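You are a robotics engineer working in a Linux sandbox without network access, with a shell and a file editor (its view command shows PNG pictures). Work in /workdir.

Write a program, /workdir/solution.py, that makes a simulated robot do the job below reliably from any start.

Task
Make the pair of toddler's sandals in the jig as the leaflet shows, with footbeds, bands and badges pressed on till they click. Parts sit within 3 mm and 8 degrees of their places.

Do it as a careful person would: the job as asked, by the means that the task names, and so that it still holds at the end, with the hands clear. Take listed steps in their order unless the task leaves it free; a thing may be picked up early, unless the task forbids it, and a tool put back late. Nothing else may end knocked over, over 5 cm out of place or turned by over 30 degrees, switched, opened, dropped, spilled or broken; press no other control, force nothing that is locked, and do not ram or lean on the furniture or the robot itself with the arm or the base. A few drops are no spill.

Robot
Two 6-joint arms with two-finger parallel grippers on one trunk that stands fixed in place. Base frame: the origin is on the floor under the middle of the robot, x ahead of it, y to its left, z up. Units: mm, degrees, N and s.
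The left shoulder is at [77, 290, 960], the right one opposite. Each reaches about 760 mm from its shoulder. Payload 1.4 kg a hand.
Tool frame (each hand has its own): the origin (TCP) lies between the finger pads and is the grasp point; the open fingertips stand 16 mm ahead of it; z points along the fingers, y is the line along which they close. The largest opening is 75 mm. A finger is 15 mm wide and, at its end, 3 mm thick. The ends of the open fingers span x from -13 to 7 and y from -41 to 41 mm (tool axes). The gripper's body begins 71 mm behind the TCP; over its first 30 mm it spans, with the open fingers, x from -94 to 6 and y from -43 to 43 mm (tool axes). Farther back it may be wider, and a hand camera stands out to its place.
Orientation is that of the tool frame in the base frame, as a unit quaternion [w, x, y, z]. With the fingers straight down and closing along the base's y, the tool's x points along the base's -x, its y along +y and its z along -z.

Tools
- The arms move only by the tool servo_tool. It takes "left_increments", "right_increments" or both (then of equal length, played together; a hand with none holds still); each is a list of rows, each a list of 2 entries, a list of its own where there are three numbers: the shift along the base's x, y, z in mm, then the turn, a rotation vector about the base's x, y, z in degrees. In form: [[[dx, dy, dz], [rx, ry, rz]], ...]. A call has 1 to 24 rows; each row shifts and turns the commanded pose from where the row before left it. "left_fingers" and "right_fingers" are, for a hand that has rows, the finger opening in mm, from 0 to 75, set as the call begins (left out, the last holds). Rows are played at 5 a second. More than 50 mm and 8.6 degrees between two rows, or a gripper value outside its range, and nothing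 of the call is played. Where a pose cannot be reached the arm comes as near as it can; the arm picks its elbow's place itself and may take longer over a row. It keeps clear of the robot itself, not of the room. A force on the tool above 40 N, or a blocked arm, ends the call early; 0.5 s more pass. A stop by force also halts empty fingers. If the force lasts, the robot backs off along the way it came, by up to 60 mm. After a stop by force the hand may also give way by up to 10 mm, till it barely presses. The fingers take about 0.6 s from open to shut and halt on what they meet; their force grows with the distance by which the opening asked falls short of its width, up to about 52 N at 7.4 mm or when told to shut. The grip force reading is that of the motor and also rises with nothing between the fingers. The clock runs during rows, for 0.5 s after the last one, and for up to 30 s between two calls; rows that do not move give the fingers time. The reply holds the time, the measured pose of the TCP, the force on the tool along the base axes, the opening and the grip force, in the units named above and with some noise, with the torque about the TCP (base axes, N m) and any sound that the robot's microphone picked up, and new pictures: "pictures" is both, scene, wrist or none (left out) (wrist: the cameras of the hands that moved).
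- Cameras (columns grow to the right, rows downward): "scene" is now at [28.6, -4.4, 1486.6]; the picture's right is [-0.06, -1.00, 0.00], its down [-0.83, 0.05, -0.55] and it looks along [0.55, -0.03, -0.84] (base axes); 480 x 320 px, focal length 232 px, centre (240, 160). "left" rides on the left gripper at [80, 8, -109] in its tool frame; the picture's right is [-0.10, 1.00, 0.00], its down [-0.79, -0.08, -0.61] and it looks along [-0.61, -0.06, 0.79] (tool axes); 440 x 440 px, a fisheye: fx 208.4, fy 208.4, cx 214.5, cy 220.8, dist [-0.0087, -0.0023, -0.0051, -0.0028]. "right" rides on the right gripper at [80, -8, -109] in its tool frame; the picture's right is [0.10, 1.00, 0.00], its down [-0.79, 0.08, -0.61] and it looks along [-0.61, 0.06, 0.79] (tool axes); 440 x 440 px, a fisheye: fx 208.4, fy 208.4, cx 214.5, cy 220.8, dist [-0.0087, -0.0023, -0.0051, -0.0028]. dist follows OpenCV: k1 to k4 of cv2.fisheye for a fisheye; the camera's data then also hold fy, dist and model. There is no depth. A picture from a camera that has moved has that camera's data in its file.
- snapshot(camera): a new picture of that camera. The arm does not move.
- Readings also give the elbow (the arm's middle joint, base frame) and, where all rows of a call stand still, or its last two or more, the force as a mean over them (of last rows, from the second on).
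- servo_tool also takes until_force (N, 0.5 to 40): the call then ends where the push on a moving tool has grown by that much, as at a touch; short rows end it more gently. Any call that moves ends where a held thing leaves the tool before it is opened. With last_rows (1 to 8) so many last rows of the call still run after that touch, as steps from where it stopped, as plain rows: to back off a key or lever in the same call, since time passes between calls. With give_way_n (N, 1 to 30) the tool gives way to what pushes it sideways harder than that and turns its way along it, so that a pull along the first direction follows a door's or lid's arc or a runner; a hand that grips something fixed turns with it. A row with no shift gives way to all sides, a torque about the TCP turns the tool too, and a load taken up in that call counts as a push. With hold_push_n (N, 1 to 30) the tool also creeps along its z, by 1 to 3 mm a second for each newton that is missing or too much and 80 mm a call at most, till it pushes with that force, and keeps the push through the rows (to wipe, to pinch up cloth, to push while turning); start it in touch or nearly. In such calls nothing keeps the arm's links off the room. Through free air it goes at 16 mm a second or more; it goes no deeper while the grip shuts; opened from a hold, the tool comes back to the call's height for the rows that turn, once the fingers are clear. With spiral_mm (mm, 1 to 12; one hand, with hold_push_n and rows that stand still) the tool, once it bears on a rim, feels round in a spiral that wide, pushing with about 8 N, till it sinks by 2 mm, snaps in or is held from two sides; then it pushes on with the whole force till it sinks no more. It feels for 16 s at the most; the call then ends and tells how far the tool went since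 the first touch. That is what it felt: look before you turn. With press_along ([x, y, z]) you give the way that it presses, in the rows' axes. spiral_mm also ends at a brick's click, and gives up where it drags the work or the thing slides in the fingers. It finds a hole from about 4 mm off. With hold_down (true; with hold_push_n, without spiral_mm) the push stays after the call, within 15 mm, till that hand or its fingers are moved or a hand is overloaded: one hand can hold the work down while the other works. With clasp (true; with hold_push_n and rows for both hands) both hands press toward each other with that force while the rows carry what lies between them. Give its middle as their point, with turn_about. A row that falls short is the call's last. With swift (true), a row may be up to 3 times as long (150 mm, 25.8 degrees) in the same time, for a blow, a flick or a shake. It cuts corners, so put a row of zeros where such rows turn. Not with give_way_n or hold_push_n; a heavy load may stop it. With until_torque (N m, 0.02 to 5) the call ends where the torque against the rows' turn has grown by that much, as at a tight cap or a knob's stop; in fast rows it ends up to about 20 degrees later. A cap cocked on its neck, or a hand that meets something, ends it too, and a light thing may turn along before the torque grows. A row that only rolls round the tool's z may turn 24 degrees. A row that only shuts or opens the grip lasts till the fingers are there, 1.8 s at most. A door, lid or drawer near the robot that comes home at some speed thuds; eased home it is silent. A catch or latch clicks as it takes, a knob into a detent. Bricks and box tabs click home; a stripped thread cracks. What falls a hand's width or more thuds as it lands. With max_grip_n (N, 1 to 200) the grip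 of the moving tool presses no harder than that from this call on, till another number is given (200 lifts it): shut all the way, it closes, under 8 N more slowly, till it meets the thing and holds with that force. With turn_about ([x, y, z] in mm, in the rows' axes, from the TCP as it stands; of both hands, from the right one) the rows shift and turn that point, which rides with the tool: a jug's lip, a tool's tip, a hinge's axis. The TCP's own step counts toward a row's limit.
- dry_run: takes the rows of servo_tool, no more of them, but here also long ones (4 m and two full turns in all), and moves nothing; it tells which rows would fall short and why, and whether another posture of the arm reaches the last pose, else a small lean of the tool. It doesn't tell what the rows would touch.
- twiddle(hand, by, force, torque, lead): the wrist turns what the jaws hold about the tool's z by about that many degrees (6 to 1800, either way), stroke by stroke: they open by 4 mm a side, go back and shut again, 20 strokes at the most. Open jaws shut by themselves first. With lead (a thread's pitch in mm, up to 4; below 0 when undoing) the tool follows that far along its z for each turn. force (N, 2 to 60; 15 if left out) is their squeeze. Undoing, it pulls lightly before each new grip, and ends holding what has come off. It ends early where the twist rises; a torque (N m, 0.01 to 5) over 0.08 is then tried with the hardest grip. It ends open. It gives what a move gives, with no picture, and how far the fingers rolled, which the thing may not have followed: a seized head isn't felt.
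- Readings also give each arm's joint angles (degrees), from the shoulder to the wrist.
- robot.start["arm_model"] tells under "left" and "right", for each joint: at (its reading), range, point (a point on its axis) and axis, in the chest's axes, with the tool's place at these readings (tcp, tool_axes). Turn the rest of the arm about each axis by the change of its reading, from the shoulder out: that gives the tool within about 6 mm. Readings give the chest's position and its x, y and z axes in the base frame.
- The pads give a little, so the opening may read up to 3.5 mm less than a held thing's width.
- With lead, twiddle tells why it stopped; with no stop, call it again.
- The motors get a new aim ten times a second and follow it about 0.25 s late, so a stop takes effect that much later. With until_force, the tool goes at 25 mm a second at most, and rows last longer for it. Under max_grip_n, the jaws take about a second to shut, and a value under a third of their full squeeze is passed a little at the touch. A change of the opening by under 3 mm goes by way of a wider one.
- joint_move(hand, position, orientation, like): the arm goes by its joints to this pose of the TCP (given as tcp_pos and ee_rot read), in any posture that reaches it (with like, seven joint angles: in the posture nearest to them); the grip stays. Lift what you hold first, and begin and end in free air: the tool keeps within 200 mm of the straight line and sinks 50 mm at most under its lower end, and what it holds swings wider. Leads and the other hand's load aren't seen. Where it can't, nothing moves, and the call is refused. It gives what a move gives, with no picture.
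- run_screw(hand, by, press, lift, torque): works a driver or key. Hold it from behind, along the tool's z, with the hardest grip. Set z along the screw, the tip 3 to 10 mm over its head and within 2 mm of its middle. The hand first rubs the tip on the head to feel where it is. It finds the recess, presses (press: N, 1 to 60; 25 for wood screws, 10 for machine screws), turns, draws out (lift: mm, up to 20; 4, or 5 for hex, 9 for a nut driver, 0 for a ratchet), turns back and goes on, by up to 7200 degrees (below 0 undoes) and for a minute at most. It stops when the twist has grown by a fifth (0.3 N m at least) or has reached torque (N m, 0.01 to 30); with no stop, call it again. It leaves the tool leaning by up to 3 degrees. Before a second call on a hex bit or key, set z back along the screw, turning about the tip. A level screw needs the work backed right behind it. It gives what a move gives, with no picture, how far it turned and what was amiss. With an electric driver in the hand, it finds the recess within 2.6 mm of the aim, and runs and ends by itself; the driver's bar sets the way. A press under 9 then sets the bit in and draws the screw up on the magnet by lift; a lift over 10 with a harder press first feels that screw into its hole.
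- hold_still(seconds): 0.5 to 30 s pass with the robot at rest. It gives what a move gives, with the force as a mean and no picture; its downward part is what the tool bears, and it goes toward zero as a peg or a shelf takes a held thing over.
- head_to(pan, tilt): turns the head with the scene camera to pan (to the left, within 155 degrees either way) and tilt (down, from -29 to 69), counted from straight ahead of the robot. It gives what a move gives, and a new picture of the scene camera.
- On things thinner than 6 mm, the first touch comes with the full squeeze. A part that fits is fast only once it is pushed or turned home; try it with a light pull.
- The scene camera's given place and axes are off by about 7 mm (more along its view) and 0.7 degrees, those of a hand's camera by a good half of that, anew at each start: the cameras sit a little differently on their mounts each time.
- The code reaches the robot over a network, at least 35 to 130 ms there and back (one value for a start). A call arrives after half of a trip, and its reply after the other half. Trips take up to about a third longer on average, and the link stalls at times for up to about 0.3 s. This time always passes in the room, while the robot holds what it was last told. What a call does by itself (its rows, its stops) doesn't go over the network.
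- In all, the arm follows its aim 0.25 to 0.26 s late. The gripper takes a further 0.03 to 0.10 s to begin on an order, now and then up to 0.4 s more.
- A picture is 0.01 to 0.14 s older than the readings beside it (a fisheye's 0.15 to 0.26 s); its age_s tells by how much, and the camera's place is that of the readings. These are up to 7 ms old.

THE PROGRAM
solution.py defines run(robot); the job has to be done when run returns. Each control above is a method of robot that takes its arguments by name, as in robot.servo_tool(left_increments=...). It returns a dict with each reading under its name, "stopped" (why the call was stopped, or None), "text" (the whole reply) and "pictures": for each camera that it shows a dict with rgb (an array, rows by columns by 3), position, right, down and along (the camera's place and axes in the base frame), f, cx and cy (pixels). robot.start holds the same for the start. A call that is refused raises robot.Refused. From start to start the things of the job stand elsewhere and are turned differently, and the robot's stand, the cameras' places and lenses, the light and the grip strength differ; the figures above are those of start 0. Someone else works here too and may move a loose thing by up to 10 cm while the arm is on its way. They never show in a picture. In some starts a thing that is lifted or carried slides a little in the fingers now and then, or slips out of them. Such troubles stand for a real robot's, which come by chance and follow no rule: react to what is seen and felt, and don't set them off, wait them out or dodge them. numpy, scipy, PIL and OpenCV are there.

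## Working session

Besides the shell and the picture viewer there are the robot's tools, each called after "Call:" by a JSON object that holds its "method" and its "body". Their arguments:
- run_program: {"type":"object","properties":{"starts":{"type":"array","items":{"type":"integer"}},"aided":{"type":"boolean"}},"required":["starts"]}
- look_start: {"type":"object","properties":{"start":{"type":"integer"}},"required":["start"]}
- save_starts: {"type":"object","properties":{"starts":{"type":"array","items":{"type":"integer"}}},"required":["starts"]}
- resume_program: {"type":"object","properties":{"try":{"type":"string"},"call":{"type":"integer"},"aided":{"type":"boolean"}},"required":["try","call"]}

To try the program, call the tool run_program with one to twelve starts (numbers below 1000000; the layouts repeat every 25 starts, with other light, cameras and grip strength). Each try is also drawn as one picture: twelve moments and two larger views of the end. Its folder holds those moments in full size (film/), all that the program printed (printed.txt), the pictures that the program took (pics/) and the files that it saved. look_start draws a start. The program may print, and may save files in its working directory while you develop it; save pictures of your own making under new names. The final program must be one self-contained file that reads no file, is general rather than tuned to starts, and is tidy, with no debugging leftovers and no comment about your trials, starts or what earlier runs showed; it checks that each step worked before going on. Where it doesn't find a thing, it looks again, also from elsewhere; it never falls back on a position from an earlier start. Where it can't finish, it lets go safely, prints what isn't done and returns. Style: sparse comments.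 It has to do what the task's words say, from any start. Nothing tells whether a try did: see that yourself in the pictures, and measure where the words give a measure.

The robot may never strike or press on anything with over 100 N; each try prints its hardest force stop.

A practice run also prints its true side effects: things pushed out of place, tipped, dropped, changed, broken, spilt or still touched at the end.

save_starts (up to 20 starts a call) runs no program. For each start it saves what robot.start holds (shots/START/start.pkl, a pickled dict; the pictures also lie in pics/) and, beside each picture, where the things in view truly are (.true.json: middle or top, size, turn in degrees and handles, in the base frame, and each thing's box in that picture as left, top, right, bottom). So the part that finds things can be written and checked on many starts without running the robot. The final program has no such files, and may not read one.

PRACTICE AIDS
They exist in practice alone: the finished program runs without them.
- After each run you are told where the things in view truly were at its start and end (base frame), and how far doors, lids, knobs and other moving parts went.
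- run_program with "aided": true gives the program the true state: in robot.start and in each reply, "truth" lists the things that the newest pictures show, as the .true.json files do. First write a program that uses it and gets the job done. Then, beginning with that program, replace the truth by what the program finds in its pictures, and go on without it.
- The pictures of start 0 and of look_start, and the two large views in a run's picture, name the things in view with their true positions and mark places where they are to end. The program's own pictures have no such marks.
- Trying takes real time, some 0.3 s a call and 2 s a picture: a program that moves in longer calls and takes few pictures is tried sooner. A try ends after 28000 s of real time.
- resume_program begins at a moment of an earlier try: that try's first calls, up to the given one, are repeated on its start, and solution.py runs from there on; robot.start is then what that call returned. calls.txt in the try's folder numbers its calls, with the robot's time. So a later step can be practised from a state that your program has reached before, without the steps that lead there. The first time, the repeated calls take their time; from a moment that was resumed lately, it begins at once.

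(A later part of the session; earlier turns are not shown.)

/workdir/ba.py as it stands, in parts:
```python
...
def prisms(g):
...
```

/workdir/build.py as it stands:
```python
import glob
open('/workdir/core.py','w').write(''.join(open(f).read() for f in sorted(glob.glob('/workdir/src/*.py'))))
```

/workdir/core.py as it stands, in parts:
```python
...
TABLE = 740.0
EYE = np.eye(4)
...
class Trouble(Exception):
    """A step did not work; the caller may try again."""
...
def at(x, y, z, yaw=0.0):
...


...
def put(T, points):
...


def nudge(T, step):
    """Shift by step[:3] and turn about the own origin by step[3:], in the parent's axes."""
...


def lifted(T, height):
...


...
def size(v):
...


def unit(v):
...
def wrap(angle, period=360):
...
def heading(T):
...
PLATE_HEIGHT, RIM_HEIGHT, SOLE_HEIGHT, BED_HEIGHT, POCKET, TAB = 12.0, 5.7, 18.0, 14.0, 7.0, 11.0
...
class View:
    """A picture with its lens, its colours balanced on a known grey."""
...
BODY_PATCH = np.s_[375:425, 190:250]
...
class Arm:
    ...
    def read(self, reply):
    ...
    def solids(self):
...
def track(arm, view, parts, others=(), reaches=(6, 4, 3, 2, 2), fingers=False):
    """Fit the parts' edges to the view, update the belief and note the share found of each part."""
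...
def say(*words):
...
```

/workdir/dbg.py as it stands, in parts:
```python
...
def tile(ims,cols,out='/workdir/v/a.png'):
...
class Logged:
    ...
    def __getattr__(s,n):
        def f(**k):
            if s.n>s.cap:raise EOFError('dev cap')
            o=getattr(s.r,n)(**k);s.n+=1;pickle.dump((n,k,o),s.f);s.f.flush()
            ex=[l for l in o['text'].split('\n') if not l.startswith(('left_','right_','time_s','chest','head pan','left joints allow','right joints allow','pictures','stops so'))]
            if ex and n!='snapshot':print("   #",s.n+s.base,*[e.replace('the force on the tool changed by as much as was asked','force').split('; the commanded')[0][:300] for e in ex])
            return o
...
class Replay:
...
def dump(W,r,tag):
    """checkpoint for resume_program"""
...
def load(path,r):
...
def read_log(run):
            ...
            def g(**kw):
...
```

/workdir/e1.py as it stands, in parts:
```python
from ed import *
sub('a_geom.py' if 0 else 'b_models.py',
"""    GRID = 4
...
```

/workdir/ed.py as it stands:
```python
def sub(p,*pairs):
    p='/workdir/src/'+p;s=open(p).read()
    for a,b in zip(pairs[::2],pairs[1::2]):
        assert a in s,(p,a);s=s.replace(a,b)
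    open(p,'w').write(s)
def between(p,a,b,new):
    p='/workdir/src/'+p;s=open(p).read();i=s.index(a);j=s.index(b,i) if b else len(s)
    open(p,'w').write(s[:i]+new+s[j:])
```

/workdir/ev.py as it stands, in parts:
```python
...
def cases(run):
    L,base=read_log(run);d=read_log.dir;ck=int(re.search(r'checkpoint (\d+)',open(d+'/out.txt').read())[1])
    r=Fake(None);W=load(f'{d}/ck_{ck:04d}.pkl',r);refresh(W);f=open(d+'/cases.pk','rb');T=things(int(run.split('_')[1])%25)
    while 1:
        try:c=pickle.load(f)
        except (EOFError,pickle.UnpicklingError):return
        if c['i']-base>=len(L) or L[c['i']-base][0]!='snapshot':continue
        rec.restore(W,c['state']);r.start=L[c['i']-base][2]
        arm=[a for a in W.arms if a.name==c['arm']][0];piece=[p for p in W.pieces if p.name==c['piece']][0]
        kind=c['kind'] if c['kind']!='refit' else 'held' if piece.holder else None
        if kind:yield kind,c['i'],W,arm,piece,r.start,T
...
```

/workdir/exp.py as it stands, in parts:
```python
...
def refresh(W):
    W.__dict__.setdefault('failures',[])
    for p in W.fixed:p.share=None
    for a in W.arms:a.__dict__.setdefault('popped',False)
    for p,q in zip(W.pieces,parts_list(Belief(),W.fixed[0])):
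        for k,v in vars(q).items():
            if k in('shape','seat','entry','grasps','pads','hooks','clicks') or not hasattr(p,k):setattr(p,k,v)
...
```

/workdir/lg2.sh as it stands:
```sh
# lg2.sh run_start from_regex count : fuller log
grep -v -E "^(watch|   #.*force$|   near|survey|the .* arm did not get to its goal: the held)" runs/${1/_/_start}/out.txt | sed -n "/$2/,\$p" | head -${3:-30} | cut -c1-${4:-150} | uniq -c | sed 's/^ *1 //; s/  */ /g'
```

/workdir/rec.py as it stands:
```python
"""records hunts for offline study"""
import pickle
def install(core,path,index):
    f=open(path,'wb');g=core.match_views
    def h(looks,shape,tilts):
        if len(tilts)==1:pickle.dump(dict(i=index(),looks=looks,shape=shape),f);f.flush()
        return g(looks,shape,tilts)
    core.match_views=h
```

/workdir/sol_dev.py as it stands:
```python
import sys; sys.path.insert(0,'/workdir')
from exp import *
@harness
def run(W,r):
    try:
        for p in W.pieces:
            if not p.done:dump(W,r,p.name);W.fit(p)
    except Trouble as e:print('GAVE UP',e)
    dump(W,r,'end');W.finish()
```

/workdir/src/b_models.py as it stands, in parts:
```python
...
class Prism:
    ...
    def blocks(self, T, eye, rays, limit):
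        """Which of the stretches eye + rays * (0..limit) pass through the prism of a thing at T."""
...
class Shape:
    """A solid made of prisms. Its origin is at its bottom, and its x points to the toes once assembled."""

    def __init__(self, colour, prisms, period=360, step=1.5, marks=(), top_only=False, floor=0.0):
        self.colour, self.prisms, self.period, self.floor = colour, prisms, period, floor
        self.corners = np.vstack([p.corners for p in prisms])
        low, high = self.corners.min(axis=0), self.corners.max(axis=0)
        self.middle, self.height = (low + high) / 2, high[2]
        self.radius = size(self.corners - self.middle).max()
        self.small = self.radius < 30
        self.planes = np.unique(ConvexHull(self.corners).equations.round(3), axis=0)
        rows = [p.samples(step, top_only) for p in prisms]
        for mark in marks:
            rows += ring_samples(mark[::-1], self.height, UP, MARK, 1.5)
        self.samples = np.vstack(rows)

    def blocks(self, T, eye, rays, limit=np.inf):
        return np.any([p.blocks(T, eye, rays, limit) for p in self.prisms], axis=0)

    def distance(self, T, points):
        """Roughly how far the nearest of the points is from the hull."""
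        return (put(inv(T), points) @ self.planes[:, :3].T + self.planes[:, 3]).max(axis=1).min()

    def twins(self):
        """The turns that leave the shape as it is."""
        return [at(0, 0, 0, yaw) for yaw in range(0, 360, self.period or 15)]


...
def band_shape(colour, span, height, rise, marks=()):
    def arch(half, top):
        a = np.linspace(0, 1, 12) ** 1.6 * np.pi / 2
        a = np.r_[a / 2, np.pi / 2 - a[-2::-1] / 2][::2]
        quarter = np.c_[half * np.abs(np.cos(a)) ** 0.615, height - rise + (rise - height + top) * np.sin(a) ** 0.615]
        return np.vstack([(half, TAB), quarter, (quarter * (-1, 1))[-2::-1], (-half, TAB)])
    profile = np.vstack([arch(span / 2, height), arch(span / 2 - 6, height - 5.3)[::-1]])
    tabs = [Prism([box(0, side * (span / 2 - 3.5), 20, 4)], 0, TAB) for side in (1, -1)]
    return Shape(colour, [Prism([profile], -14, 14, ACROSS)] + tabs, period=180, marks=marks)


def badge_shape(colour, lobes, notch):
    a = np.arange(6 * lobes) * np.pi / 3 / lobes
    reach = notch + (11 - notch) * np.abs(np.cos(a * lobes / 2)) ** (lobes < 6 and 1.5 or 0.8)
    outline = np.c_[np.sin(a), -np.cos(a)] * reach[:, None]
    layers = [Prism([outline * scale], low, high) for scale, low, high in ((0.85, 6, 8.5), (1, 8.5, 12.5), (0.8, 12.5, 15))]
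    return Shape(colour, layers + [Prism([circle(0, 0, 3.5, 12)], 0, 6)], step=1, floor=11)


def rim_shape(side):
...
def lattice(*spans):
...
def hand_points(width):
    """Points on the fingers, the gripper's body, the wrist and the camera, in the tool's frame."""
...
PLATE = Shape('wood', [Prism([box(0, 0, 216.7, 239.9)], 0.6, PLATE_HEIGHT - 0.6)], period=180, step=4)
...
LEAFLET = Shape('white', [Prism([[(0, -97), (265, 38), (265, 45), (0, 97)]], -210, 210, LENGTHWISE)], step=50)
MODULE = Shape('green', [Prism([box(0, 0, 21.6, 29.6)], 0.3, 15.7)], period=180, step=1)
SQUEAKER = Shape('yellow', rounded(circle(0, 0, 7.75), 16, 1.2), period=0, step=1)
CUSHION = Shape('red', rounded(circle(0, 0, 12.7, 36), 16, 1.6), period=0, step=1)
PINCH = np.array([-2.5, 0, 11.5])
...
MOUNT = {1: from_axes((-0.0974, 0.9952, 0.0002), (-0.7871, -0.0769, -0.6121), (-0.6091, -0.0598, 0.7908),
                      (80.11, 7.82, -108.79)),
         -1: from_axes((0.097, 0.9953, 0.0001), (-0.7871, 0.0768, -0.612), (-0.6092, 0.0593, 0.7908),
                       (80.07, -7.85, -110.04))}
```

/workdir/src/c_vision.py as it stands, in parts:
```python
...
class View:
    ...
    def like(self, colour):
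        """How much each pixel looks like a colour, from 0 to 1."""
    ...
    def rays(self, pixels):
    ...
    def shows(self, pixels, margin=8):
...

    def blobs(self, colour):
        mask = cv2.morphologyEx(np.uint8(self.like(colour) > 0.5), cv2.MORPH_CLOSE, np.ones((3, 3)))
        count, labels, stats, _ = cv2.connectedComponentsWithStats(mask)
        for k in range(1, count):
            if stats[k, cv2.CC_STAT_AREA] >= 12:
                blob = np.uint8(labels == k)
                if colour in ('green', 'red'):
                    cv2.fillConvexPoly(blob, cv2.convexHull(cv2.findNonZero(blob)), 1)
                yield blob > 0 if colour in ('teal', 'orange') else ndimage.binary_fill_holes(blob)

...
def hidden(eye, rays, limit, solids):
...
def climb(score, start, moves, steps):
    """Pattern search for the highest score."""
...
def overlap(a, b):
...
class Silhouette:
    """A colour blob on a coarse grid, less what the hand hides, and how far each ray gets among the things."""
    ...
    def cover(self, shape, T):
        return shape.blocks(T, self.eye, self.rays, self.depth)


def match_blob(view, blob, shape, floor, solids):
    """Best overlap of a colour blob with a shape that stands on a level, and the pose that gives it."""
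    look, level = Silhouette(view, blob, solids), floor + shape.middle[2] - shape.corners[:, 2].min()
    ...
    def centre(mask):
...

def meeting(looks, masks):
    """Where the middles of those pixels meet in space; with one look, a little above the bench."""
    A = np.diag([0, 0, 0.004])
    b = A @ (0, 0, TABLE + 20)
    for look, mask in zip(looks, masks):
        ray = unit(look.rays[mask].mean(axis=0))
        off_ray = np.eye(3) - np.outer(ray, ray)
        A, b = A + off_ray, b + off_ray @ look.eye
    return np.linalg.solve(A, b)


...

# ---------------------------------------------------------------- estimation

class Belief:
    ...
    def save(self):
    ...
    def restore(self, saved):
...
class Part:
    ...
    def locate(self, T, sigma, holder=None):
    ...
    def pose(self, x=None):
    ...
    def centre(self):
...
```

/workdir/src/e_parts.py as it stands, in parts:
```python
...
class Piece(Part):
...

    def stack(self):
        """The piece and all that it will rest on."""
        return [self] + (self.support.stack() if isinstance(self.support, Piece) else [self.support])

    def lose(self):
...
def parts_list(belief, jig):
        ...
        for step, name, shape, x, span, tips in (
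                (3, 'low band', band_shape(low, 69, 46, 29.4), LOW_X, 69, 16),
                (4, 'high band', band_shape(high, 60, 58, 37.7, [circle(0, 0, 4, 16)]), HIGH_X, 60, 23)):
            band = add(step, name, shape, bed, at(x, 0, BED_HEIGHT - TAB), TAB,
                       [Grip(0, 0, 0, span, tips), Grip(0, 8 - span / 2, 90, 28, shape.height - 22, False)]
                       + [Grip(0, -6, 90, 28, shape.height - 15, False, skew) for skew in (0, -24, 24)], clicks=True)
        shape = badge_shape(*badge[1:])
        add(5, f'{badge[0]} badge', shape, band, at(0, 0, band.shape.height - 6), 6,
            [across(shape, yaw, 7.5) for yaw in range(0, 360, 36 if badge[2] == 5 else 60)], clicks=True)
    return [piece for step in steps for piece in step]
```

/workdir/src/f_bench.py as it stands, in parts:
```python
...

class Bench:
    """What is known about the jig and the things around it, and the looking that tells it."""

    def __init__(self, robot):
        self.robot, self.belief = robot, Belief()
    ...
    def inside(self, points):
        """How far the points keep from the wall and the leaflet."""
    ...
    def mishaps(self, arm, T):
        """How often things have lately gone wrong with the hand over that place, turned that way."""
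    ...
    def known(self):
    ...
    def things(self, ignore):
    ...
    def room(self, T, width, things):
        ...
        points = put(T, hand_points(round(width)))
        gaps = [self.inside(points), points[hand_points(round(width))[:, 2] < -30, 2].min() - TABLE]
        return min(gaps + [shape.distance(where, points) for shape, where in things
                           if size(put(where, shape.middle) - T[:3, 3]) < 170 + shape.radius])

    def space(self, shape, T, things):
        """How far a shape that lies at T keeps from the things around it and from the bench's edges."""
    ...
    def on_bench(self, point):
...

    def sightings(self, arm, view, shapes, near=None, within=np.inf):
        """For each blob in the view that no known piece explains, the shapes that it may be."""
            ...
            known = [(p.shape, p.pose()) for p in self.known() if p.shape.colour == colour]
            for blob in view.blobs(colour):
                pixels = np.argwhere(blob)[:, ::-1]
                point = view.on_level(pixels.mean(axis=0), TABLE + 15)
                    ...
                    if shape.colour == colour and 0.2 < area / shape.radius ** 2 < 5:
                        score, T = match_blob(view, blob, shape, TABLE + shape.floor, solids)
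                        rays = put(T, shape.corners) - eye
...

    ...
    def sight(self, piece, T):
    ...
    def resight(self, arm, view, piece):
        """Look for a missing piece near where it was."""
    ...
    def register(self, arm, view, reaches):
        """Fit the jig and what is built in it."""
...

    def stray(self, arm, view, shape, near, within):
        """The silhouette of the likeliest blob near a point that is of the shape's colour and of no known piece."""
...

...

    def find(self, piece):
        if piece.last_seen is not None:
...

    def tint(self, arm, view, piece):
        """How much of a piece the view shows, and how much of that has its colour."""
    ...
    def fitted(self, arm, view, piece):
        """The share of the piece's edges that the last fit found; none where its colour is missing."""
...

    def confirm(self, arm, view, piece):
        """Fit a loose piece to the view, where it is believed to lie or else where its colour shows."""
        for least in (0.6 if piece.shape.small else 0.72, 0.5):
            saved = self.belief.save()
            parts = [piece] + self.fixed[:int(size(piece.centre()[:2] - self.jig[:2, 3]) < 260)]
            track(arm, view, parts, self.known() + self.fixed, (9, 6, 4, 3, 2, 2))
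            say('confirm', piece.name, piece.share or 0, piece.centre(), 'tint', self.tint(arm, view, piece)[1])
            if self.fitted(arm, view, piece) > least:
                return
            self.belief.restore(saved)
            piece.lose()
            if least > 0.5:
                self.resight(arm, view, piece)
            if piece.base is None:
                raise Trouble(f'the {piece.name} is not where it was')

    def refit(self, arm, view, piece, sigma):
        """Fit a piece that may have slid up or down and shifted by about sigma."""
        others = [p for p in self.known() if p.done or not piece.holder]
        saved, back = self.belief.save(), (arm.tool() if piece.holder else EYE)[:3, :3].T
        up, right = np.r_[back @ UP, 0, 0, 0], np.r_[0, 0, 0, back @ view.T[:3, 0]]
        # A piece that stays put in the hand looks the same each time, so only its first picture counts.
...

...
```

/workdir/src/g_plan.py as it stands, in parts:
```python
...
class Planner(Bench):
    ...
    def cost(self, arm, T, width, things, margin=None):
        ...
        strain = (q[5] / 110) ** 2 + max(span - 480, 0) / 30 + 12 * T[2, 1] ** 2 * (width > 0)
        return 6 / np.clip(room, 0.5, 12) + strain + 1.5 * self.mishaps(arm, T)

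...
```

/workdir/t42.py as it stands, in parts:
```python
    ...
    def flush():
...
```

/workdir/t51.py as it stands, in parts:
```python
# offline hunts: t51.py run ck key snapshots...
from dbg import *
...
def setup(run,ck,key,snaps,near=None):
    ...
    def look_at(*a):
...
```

```bash
cd /workdir; cat >> e1.py <<'E'
sub('b_models.py',
'''    """A solid made of prisms. Its origin is at its bottom, and its x points to the toes once assembled."""

    def __init__(self, colour, prisms, period=360, step=1.5, marks=(), top_only=False, floor=0.0):
        self.colour, self.prisms, self.period, self.floor = colour, prisms, period, floor
''','''    """A solid made of prisms. Its origin is at its bottom, and its x points to the toes once assembled.

    It looks the same after a turn by period. floor is how high its holder keeps it over the bench,
    and rests are the tilts at which it can come to lie when it falls.
    """

    def __init__(self, colour, prisms, period=360, step=1.5, marks=(), top_only=False, floor=0.0, rests=()):
        self.colour, self.prisms, self.period, self.floor, self.rests = colour, prisms, period, floor, rests
''',
'''        """The turns that leave the shape as it is."""
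        return [at(0, 0, 0, yaw) for yaw in range(0, 360, self.period or 15)]''',
'''        """The turns that leave the shape as it is; a badge is kept as its holder has it."""
        return [EYE] if self.floor else [at(0, 0, 0, yaw) for yaw in range(0, 360, self.period or 15)]''',
"period=180, marks=marks)","period=180, marks=marks, rests=(90, 180))",
"0, 6)], step=1, floor=11)","0, 6)], 360 // lobes, 1, floor=11, rests=(47, 180))",
"period=180, step=1)","period=180, step=1, rests=(90,))",
"period=0, step=1)","period=0, step=1, rests=(90,))")
sub('c_vision.py',
'''    def blobs(self, colour):
        mask = cv2.morphologyEx(np.uint8(self.like(colour) > 0.5), cv2.MORPH_CLOSE, np.ones((3, 3)))
''','''    def blobs(self, colour, ignore=()):
        mask = cv2.morphologyEx(np.uint8(self.like(colour) > 0.5), cv2.MORPH_CLOSE, np.ones((3, 3)))
        mask[mask > 0] = ~hidden(self.T[:3, 3], self.rays(np.argwhere(mask)[:, ::-1]), np.inf, ignore)
''',
'''        return shape.blocks(T, self.eye, self.rays, self.depth)
''','''        return shape.blocks(T, self.eye, self.rays, self.depth)

    def line(self, mask):
        return self.eye, unit(self.rays[mask].mean(axis=0))
''')
between('c_vision.py','def meeting(','# ---------------------------------------------------------------- estimation','''def meeting(lines):
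    """Where lines of sight meet; for a single one, a little above the bench."""
    A = np.diag([0, 0, 0.004])
    b = A @ (0, 0, TABLE + 20)
    for eye, ray in lines:
        off_ray = np.eye(3) - np.outer(ray, ray)
        A, b = A + off_ray, b + off_ray @ eye
    return np.linalg.solve(A, b)


def match_views(looks, shape, tilts, resting=False):
    """Best overlap of silhouettes from several sides with a shape, and the pose that gives it.

    A resting shape lies on the bench at one of the tilts; else they are only first guesses.
    """
    def placed(T):
        T = T @ pose(-shape.middle)
        sunk = TABLE - put(T, shape.corners)[:, 2].min()
        return lifted(T, sunk if resting else max(sunk - 1, 0))

    def score(T):
        T = placed(T)
        return np.mean([overlap(look.cover(shape, T), look.seen) for look in looks])

    def refined(T):
        moves = [shape.radius / 80 + 0.15] * 3 + [1.5 * (any(tilts) and not resting)] * 2 + [1.5]
        best, p = climb(lambda p: score(nudge(T, p)), np.zeros(6), moves, (5, 5, 5, 3, 3, 3, 2, 2, 1, 1, 1))
        return best, placed(nudge(T, p))

    middle = meeting([look.line(look.seen) for look in looks])
    guesses = [at(*middle, yaw) @ pose(turn=(0, tilt, 0)) @ at(0, 0, 0, shape.period * quarter / 4)
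               for yaw in range(0, 360, 20) for tilt in tilts for quarter in range(4 if tilt and shape.period else 1)]
    for T in guesses:
        masks = [look.cover(shape, placed(T)) for look in looks]
        if all(mask.any() for mask in masks):
            T[:3, 3] += middle - meeting(map(Silhouette.line, looks, masks))
    return max(map(refined, sorted(guesses, key=score)[-2 * len(tilts):]), key=lambda item: item[0])


''')
sub('e_parts.py',
'''    def stack(self):''','''    def standing(self):
        """Whether it stands on the bench as it was delivered."""
        T = self.pose()
        return T[2, 2] > 0.995 and abs(T[2, 3] - TABLE - self.shape.floor) < 2

    def stack(self):''',
"for yaw in range(0, 360, 36 if badge[2] == 5 else 60)]","for yaw in range(0, 360, np.gcd(shape.period, 180))]")
sub('f_bench.py',
'''    def sightings(self,''','''    def backdrop(self, colour):
        """What may be taken for a piece of that colour: the leaflet, and the floor and wall beyond the bench."""
        return [(BEYOND, self.jig), (LEAFLET, self.leaflet)] * (colour == 'white')

    def sightings(self,''',
"for blob in view.blobs(colour):\n                pixels","for blob in view.blobs(colour, self.backdrop(colour)):\n                pixels",
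"TABLE + shape.floor, solids)","TABLE + shape.floor, solids + self.backdrop(colour))")
between('f_bench.py','    def stray(','    def find(self','''    def stray(self, arm, view, shape, near, lines):
        """The silhouette of the likeliest blob of the shape's colour that no known piece explains.

        It must lie near that point and on the earlier lines of sight.
        """
        eye, found = view.T[:3, 3], []
        ignore = [(p.shape, nudge(p.pose(), np.r_[shift, 0, 0, 0])) for p in self.known() if p.shape.colour == shape.colour
                  for shift in lattice((-2, 2, 2), (-2, 2, 2), (-2, 2, 2))] + self.backdrop(shape.colour)
        for blob in view.blobs(shape.colour, ignore):
            ray = unit(view.rays(np.argwhere(blob)[:, ::-1]).mean(axis=0))
            point = meeting(lines + [(eye, ray)])
            area = blob.sum() * (size(point - eye) / view.focal[0] / shape.radius) ** 2
            if (0.25 < area < 8 and self.on_bench(point) and size(point[:2] - near[:2]) < 190 and -15 < point[2] - TABLE < 130
                    and size(np.cross(point - eye, ray)) < 6 + shape.radius / 2):
                found.append((blob.sum() / (size(point[:2] - near[:2]) + 60), blob))
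        if found:
            return Silhouette(view, max(found, key=lambda item: item[0])[1], arm.solids() + ignore, self.things([]))

    def hunt(self, piece):
        """Look from three sides for a piece that may have tipped over or landed on something."""
        shape, near, looks, lines = piece.shape, piece.last_seen, [], []
        for distance, swings in ((270, (0, -25, 25, -50, 50)), (180, (-45, -30, -15, 0, 25)), (180, (45, 30, 15, 0, -25)),
                                 (150, (0, -15, 15, -30, 30))):
            arm, view = self.look_at(near, distance, swings)
            if size(near[:2] - self.jig[:2, 3]) < 200:
                self.register(arm, view, (7, 5, 4, 3, 2, 2))
            look = self.stray(arm, view, shape, near, lines)
            if look and look.seen.any():
                looks.append(look)
                lines.append(look.line(look.seen))
                near = meeting(lines)
        if len(looks) < 2:
            return

        def likeliest(tilts, resting):
            upright = match_views(looks, shape, (0,), resting)
            tipped = match_views(looks, shape, tilts, resting) if tilts else upright
            say('hunt', piece.name, len(looks), resting, upright[0], tipped[0], put(upright[1], shape.middle), heading(upright[1]), put(tipped[1], shape.middle), tipped[1][:3, 2])
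            return upright if upright[0] > tipped[0] - (0.06 if shape.small and not resting else 0.03) else tipped

        score, T = likeliest((10, 35, 60, 90) + (130, 170) * (180 in shape.rests), False)
        resting = self.space(shape, T, self.things([])) > -1
        if resting:
            score, T = likeliest(shape.rests, True)
        if score > 0.55:
            turn = heading(T) - heading(self.jig)
            piece.locate(T @ at(0, 0, 0, wrap(turn, shape.period or 360) - turn), (1.5, 1.5, 1, 1, 1, 3))
            piece.ground = TABLE if resting else None
            if T[2, 2] > 0.98 and abs(T[2, 3] - TABLE - shape.floor) < 5 and self.space(shape, T, [(PLATE, self.jig)]) > -5:
                self.sight(piece, at(*T[:2, 3], TABLE + shape.floor, heading(T)))

''')
between('f_bench.py','    def confirm(','    def refit(','''    def confirm(self, arm, view, piece):
        """Fit a loose piece to the view, where it is believed to lie or else where its colour shows."""
        def fits(least):
            saved = self.belief.save()
            parts = [piece] + self.fixed[:int(size(piece.centre()[:2] - self.jig[:2, 3]) < 260)]
            track(arm, view, parts, self.known() + self.fixed, (9, 6, 4, 3, 2, 2))
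            say('confirm', piece.name, piece.share or 0, piece.centre(), 'tint', self.tint(arm, view, piece))
            if self.fitted(arm, view, piece) > least:
                return True
            self.belief.restore(saved)
            piece.lose()

        standing = piece.standing()
        if self.tint(arm, view, piece)[0] < 0.2 or fits(0.5 if not standing else 0.6 if piece.shape.small else 0.72):
            return
        if standing:
            self.resight(arm, view, piece)
        if piece.base is None or not fits(0.5):
            raise Trouble(f'the {piece.name} is not where it was')

''')
sub('g_plan.py',
'''        return 6 / np.clip(room, 0.5, 12) + strain + 1.5 * self.mishaps(arm, T)''',
'''        sight = put(T, np.linspace(PINCH, MOUNT[arm.side][:3, 3], 16)[1:])
        return 6 / np.clip(room, 0.5, 12) + strain + 1.5 * self.mishaps(arm, T) + 4 * (clearance(sight, things, T) < 0)''')
sub('f_bench.py',
'''        gaps = [self.inside(points), points[hand_points(round(width))[:, 2] < -30, 2].min() - TABLE]
        return min(gaps + [shape.distance(where, points) for shape, where in things
                           if size(put(where, shape.middle) - T[:3, 3]) < 170 + shape.radius])
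''','''        return min(self.inside(points), points[hand_points(round(width))[:, 2] < -30, 2].min() - TABLE,
                   clearance(points, things, T))
''',
'''class Bench:''','''def clearance(points, things, T):
    """How far the points keep from the things around a hand at T."""
    return min((shape.distance(where, points) for shape, where in things
                if size(put(where, shape.middle) - T[:3, 3]) < 170 + shape.radius), default=np.inf)


class Bench:''')
E
python3 e1.py && python3 build.py && python3 - <<'E'
import re
s=open('/workdir/exp.py').read()
s=s.replace("    for p in W.fixed:p.share=None\n","    for p in W.fixed:p.share=None\n    W.fixed[1].shape,W.fixed[2].shape=rim_shape(1),rim_shape(-1)\n")
open('/workdir/exp.py','w').write(s)
open('/workdir/rec.py','w').write('''"""records hunts for offline study"""
import pickle
def install(core,path,index):
    f=open(path,'wb');g=core.match_views
    def h(looks,shape,tilts,resting=False):
        if tilts==(0,) and not resting:pickle.dump(dict(i=index(),looks=looks,shape=shape),f);f.flush()
        return g(looks,shape,tilts,resting)
    core.match_views=h
''')
E
cat > t52.py <<'E'
# replay all hunts of the drop batch: finds groups of 4 snapshots before each recorded case
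from t51 import *
import re
run=sys.argv[1]
L,base=read_log(run);d=read_log.dir
f=open(d+'/cases.pk','rb');C=[]
try:
    while 1:C.append(pickle.load(f))
except EOFError:pass
names=[l.split()[1:4] for l in open(d+'/out.txt') if l.startswith('hunt')]
cks=sorted(int(x[-8:-4]) for x in glob.glob(d+'/ck_*'))
last=None;cnt={}
for c,n in zip(C,names):
    key=' '.join(w for w in n if not w.isdigit());cnt[key]=cnt.get(key,0)+1
    if cnt[key]>2:continue
    sn=[i for i in range(1,c['i']+1) if L[i][0]=='snapshot'][-4:]
    ck=max(k for k in cks if k<sn[0])
    k2=key.split()[-1] if 'badge' not in key else key.split()[1]
    T=[t for t in L[sn[-1]][2].get('truth',[]) if k2 in t['name'] and (k2!='band' or key.split()[1] in t['name'] and c['shape'].colour in t['name'])]
    near=meeting([Silhouette.line(l,l.seen) for l in c['looks']])
    W,p,views,_=setup(run,ck,key,sn,near)
    t=time.time()
    try:W.hunt(p)
    except Exception as e:print('ERR',repr(e))
    T=sorted(T,key=lambda t:size(near-t['centre']))[:1]
    print('=>',run,sn[0],key,None if p.base is None else (p.centre().round(1),round(float(np.degrees(np.arccos(min(p.pose()[2,2],1))))),p.ground),'TRUE',[(t['centre'],t['tilt']) for t in T],round(time.time()-t))
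E
export OMP_NUM_THREADS=1; python3 t51.py | grep -v "^watch" | tail -3; (for s in 200 202 203 205 206; do python3 t52.py 029_$s; done | grep -v ^watch > h1.txt) & (for s in 208 209 216 218 224; do python3 t52.py 029_$s; done | grep -v ^watch > h2.txt); wait; cat h1.txt h2.txt | grep -v "^hunt" | sed 's/array//g' | cut -c1-170
```

```text
blob 34 0.16 [639.96 -43.74 839.94] [ 439.92 -170.19  839.94] True
-> (np.int64(503), np.float64(176.5))
hunt right flower badge 4 False 0.89 0.9 [ 439.77 -169.94  838.2 ] -121.5 [ 439.89 -171.61  838.61] [-0.1   0.45  0.89]
=> 029_200 59 left sole (([502.9, 169.6, 749. ]), 0, 740.0) TRUE [([481.0, 154.0, 752.0], 0)] 4
=> 029_200 85 left sole (([568.5, 189.9, 749. ]), 0, 740.0) TRUE [([546.0, 178.0, 752.0], 0)] 6
=> 029_200 175 left squeaker (([603.1,  90.5, 748. ]), 0, 740.0) TRUE [([586.0, 80.0, 748.0], 180)] 11
=> 029_200 210 left squeaker (([598.4,  21.6, 770.5]), 0, None) TRUE [([584.0, 10.0, 771.0], 180)] 8
=> 029_200 272 right squeaker (([ 403.5, -516.8,  748. ]), 0, 740.0) TRUE [([405.0, -532.0, 748.0], 0)] 10
=> 029_200 341 left footbed (([763.3, 323.1, 747. ]), 0, 740.0) TRUE [([739.0, 317.0, 747.0], 0)] 6
=> 029_200 358 left footbed (([725.2, 322.5, 747. ]), 0, 740.0) TRUE [([701.0, 316.0, 747.0], 0)] 3
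=> 029_200 464 left low band (([578.4, 201.6, 763. ]), 0, 740.0) TRUE [([557.0, 189.0, 763.0], 0)] 29
=> 029_202 149 left squeaker (([247.2, 285.9, 748. ]), 0, 740.0) TRUE [([260.0, 288.0, 748.0], 0)] 9
=> 029_202 162 left squeaker (([247.9, 286.5, 748. ]), 0, 740.0) TRUE [([260.0, 288.0, 748.0], 0)] 9
=> 029_202 289 right squeaker (([ 354.9, -121.1,  748. ]), 0, 740.0) TRUE [([369.0, -119.0, 748.0], 180)] 11
=> 029_202 444 left high band (([361.9, 260.3, 769. ]), 0, 740.0) TRUE [([376.0, 261.0, 769.0], 0)] 49
=> 029_202 483 right high band (([ 383.4, -305.2,  769. ]), 0, 740.0) TRUE [([397.0, -302.0, 769.0], 0)] 65
=> 029_203 59 left sole (([438.7, 133.4, 749. ]), 0, 740.0) TRUE [([437.0, 139.0, 752.0], 0)] 7
=> 029_203 114 right sole (([ 499.1, -293.1,  749. ]), 0, 740.0) TRUE [([497.0, -286.0, 752.0], 0)] 8
=> 029_203 400 right high band (([ 434.7, -168. ,  803.5]), 0, None) TRUE [([433.0, -162.0, 803.0], 0)] 50
=> 029_203 447 right flower badge (([ 377.7, -115.7,  760.1]), 0, None) TRUE [([376.0, -110.0, 760.0], 0)] 30
=> 029_205 60 left sole (([590.5, 352.3, 749. ]), 0, 740.0) TRUE [([621.0, 351.0, 752.0], 0)] 10
=> 029_205 269 right squeaker (([ 543.2, -212. ,  748. ]), 0, 740.0) TRUE [([536.0, -205.0, 748.0], 0)] 11
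=> 029_205 310 right heel cushion (([485.2, -81. , 774. ]), 0, None) TRUE [([488.0, -70.0, 776.0], 34)] 21
=> 029_205 508 left low band (([419.7, 166.7, 763. ]), 180, 740.0) TRUE [([440.0, 181.0, 762.0], 180)] 37
=> 029_205 519 left low band (([420.8, 165.5, 763. ]), 180, 740.0) TRUE [([440.0, 181.0, 762.0], 180)] 26
=> 029_206 59 left sole (([538.8, 113.3, 756.2]), 0, None) TRUE [([538.0, 102.0, 759.0], 10)] 7
=> 029_206 100 right sole (([ 509.3, -422. ,  749. ]), 0, 740.0) TRUE [([506.0, -432.0, 752.0], 0)] 7
=> 029_206 379 left high band (([427. , 162.6, 754. ]), 90, 740.0) TRUE [([427.0, 150.0, 754.0], 90)] 37
=> 029_208 101 left light module (([404.4, 278.9, 748. ]), 0, 740.0) TRUE [([393.0, 276.0, 748.0], 0)] 16
=> 029_208 164 left heel cushion (([671.4,  58.2, 748. ]), 0, 740.0) TRUE [([665.0, 60.0, 748.0], 0)] 17
=> 029_208 292 left footbed (([586.7, 101.3, 756. ]), 0, None) TRUE [([581.0, 101.0, 753.0], 11)] 8
=> 029_208 383 right low band (([ 465.8, -254.9,  763. ]), 0, 740.0) TRUE [([465.0, -255.0, 763.0], 0)] 45
=> 029_209 255 left footbed (([565.4, 291.9, 747. ]), 0, 740.0) TRUE [([561.0, 299.0, 747.0], 0)] 3
=> 029_209 272 left footbed (([535.5, 248.3, 747. ]), 0, 740.0) TRUE [([532.0, 255.0, 747.0], 0)] 4
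=> 029_209 337 left low band (([499.2, 103.3, 763. ]), 0, 740.0) TRUE [([497.0, 110.0, 763.0], 0)] 44
=> 029_209 478 right flower badge (([ 391.4, -110.5,  753.8]), 0, None) TRUE [([387.0, -103.0, 760.0], 180)] 27
=> 029_209 604 right flower badge (([ 437. , -168.1,  831.4]), 0, None) TRUE [([432.0, -161.0, 838.0], 180)] 39
=> 029_216 54 left sole (([235.7,  80.3, 749.1]), 0, None) TRUE [([231.0, 72.0, 752.0], 0)] 6
=> 029_216 64 left sole (([235.8,  80.2, 749.6]), 0, None) TRUE [([231.0, 72.0, 752.0], 0)] 6
=> 029_216 177 left squeaker (([418.2, -13.2, 777.9]), 0, None) TRUE [([411.0, -27.0, 778.0], 0)] 9
=> 029_216 363 right low band (([ 455. , -269.5,  754. ]), 90, 740.0) TRUE [([443.0, -283.0, 754.0], 90)] 28
=> 029_218 147 left light module (([530.4,   8.3, 766.4]), 74, None) TRUE [([531.0, 0.0, 763.0], 90)] 15
=> 029_218 160 left light module (([531.4,   7.8, 764.4]), 75, None) TRUE [([531.0, 0.0, 763.0], 90)] 16
=> 029_224 83 right sole (([ 514.8, -239.9,  749. ]), 0, 740.0) TRUE [([499.0, -242.0, 752.0], 0)] 8
=> 029_224 102 right sole (([ 508.1, -250.1,  749. ]), 0, 740.0) TRUE [([492.0, -249.0, 752.0], 0)] 7
=> 029_224 207 left squeaker (([591.2,  87.1, 747.8]), 90, 740.0) TRUE [([582.0, 85.0, 748.0], 90)] 13
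=> 029_224 224 left squeaker (([592. ,  87.2, 747.8]), 90, 740.0) TRUE [([582.0, 85.0, 748.0], 90)] 14
```

```bash
cd /workdir; cat > t53.py <<'E'
from dbg import *
ims=[]
for run,calls in (('029_200',(181,183,187)),('029_202',(295,297,301)),('029_202',(155,168,170))):
    L,base=read_log(run)
    for c in calls:
        while L[c][0]!='snapshot':c+=1
        o=L[c][2];pic=list(o['pictures'].values())[0];v=View(pic,pic['rgb'][BODY_PATCH].mean(axis=(0,1)))
        B=[b for b in v.blobs('yellow')];b=max(B,key=lambda b:b.sum()/(50+size(np.argwhere(b).mean(0)-(220,215))))
        y,x=np.int32(np.argwhere(b).mean(0));im=pic['rgb'][max(y-30,0):y+30,max(x-30,0):x+30][::-1,::-1]
        im=cv2.resize(im,None,fx=4,fy=4,interpolation=cv2.INTER_CUBIC);cv2.putText(im,f'{run} {c}',(4,16),0,.5,(255,0,0),1);ims.append(im)
tile(ims,3)
E
python3 t53.py
```

```text
(no output)
```

View /workdir/v/a.png

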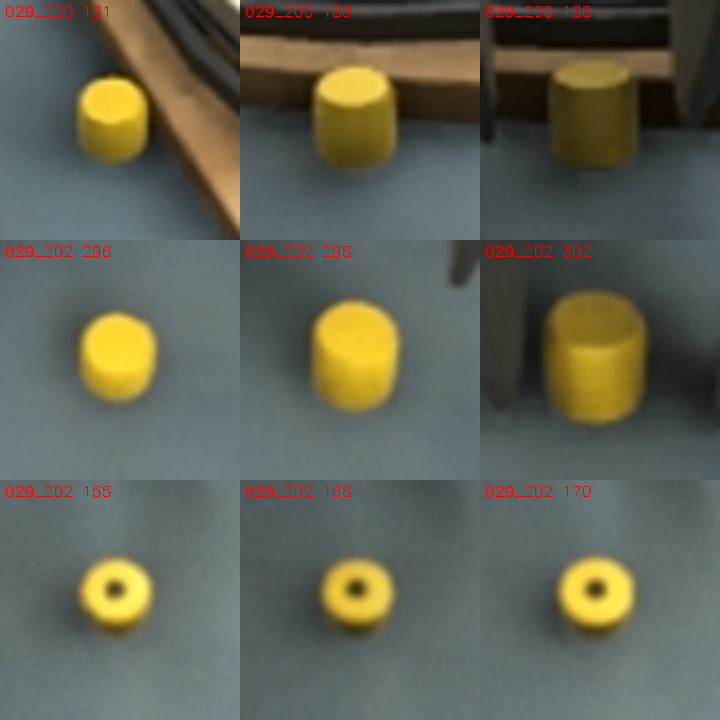

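```bash
cd /workdir; cat > t53.py <<'E'
from dbg import *
ims=[]
for run,col,calls in (('029_218','green',(147,149,151,153)),('029_208','green',(101,103,105,107)),('029_208','red',(164,166,168,170)),('029_224','yellow',(207,209,211,213))):
    L,base=read_log(run)
    for c in calls:
        while L[c][0]!='snapshot':c+=1
        o=L[c][2];pic=list(o['pictures'].values())[0];v=View(pic,pic['rgb'][BODY_PATCH].mean(axis=(0,1)))
        B=[b for b in v.blobs(col)];b=max(B,key=lambda b:b.sum()/(20+size(np.argwhere(b).mean(0)-(140,215)))**2)
        y,x=np.int32(np.argwhere(b).mean(0));im=pic['rgb'][max(y-28,0):y+28,max(x-28,0):x+28][::-1,::-1]
        im=cv2.resize(im,None,fx=4,fy=4,interpolation=cv2.INTER_CUBIC);cv2.putText(im,f'{run} {c}',(4,16),0,.5,(255,0,0),1);ims.append(im)
tile(ims,4)
E
python3 t53.py
```

```text
(no output)
```

View /workdir/v/a.png

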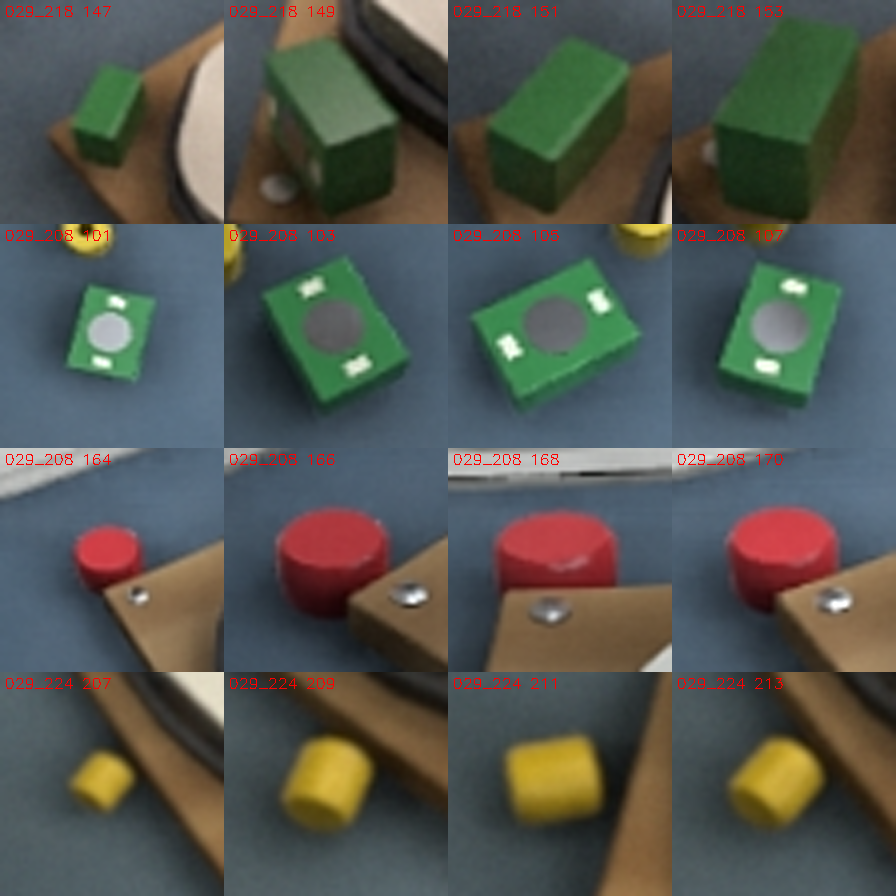

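```bash
cd /workdir; cat > e2.py <<'E'
from ed import *
sub('c_vision.py',"def match_views(looks, shape, tilts, resting=False):","def match_views(looks, shape, tilts, floor, resting):",
"A resting shape lies on the bench at one of the tilts; else they are only first guesses.","A resting shape lies on the floor at one of the tilts; else they are only first guesses.",
"sunk = TABLE - put(T","sunk = floor - put(T")
sub('f_bench.py',"match_views(looks, shape, (0,), resting)","match_views(looks, shape, (0,), floor, resting)",
"match_views(looks, shape, tilts, resting)","match_views(looks, shape, tilts, floor, resting)",
"""        if len(looks) < 2:
            return

""","""        if len(looks) < 2:
            return
        floor = TABLE + PLATE_HEIGHT * (PLATE.distance(self.jig, [(*near[:2], TABLE + 5)]) < 0)

""")
s=open('/workdir/rec.py').read().replace("tilts,resting=False","tilts,floor,resting").replace("tilts,resting)","tilts,floor,resting)");open('/workdir/rec.py','w').write(s)
E
python3 e2.py; python3 build.py; export OMP_NUM_THREADS=1; (python3 t52.py 029_209 | grep "^=>" | tail -2) & (cat plantest.py | head -30; timeout 500 python3 plantest.py 3 9 2>&1 | tail -40 | cut -c1-130); wait
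```

```text
import sys; sys.path.insert(0,'/workdir')
from dbg import *
from tab import things
def world(s):
    st=pickle.load(open(f'/workdir/shots/{s}/start.pkl','rb'));W=Worker(Fake(st));T=things(s)
    b=[t['centre'] for t in T if 'star' in t['name']][0];J=at(b[0]+176,b[1]+30.6,740)
    v=st['pictures']['scene'];rgb=v['rgb']+1.0
    W.set_jig(J,View(v,np.median(rgb/rgb.sum(axis=2,keepdims=True),axis=(0,1))))
    x,y,a={3:(287,-21,0),6:(283,-128,-2),12:(264,18,1),15:(287,46,-1),17:(260,-27,3),20:(234,98,0),21:(266,40,-3),22:(271,21,1),0:(265,-27,3),16:(242,0,-3)}.get(s,(280,0,0));W.leaflet=J@at(x,y,0,a)
    W.obstacles[HOLDER]=J@at(-176,0,0);used=set()
    for p in W.pieces:
        key=p.name.split()[-1]
        C=[t for t in T if key in t['name'] and (key!='band' or p.shape.colour in t['name'] and p.name.split()[1] in t['name']) and (key not in('sole','footbed') or p.name.split()[0] in t['name']) and (key!='badge' or p.name.split()[1] in t['name']) and id(t) not in used]
        if key=='module':C=[t for t in C if 'light' in t['name']]
        if not C:continue
        t=max(C,key=lambda t:p.side*t['centre'][1]);used.add(id(t))
        W.sight(p,at(*t['centre'][:2],740+p.shape.floor,t['yaw']+90)@pose(-p.shape.middle*(1,1,0)))
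    return W
if __name__=='__main__':
  for s in map(int,sys.argv[1:]):
    W=world(s);t0=time.time();out=[];worst=0
    for p in W.pieces:
        if p.base is not None:
          seq=[]
          for k in range(7):
            t=time.time()
            try:
              for W.margin in(5,2.5,1.2):
                plan=W.plan(p)
                room=not plan and W.plan_room(p)
3 11s worst 2s left sole: stagel12/64(384,125,60) l12
9 14s worst 3s right sole: stager12/64(422,-334,80) r12 | left footbed: dragl(102,lean35) l12
=> 029_209 478 right flower badge (array([ 390.8, -110. ,  761.1]), 159, None) TRUE [([387.0, -103.0, 760.0], 180)] 23
=> 029_209 604 right flower badge (array([ 437. , -168.1,  831.4]), 0, None) TRUE [([432.0, -161.0, 838.0], 180)] 40
```

```bash
cd /workdir; cp sol_dev.py solution.py
```

```text
(no output)
```

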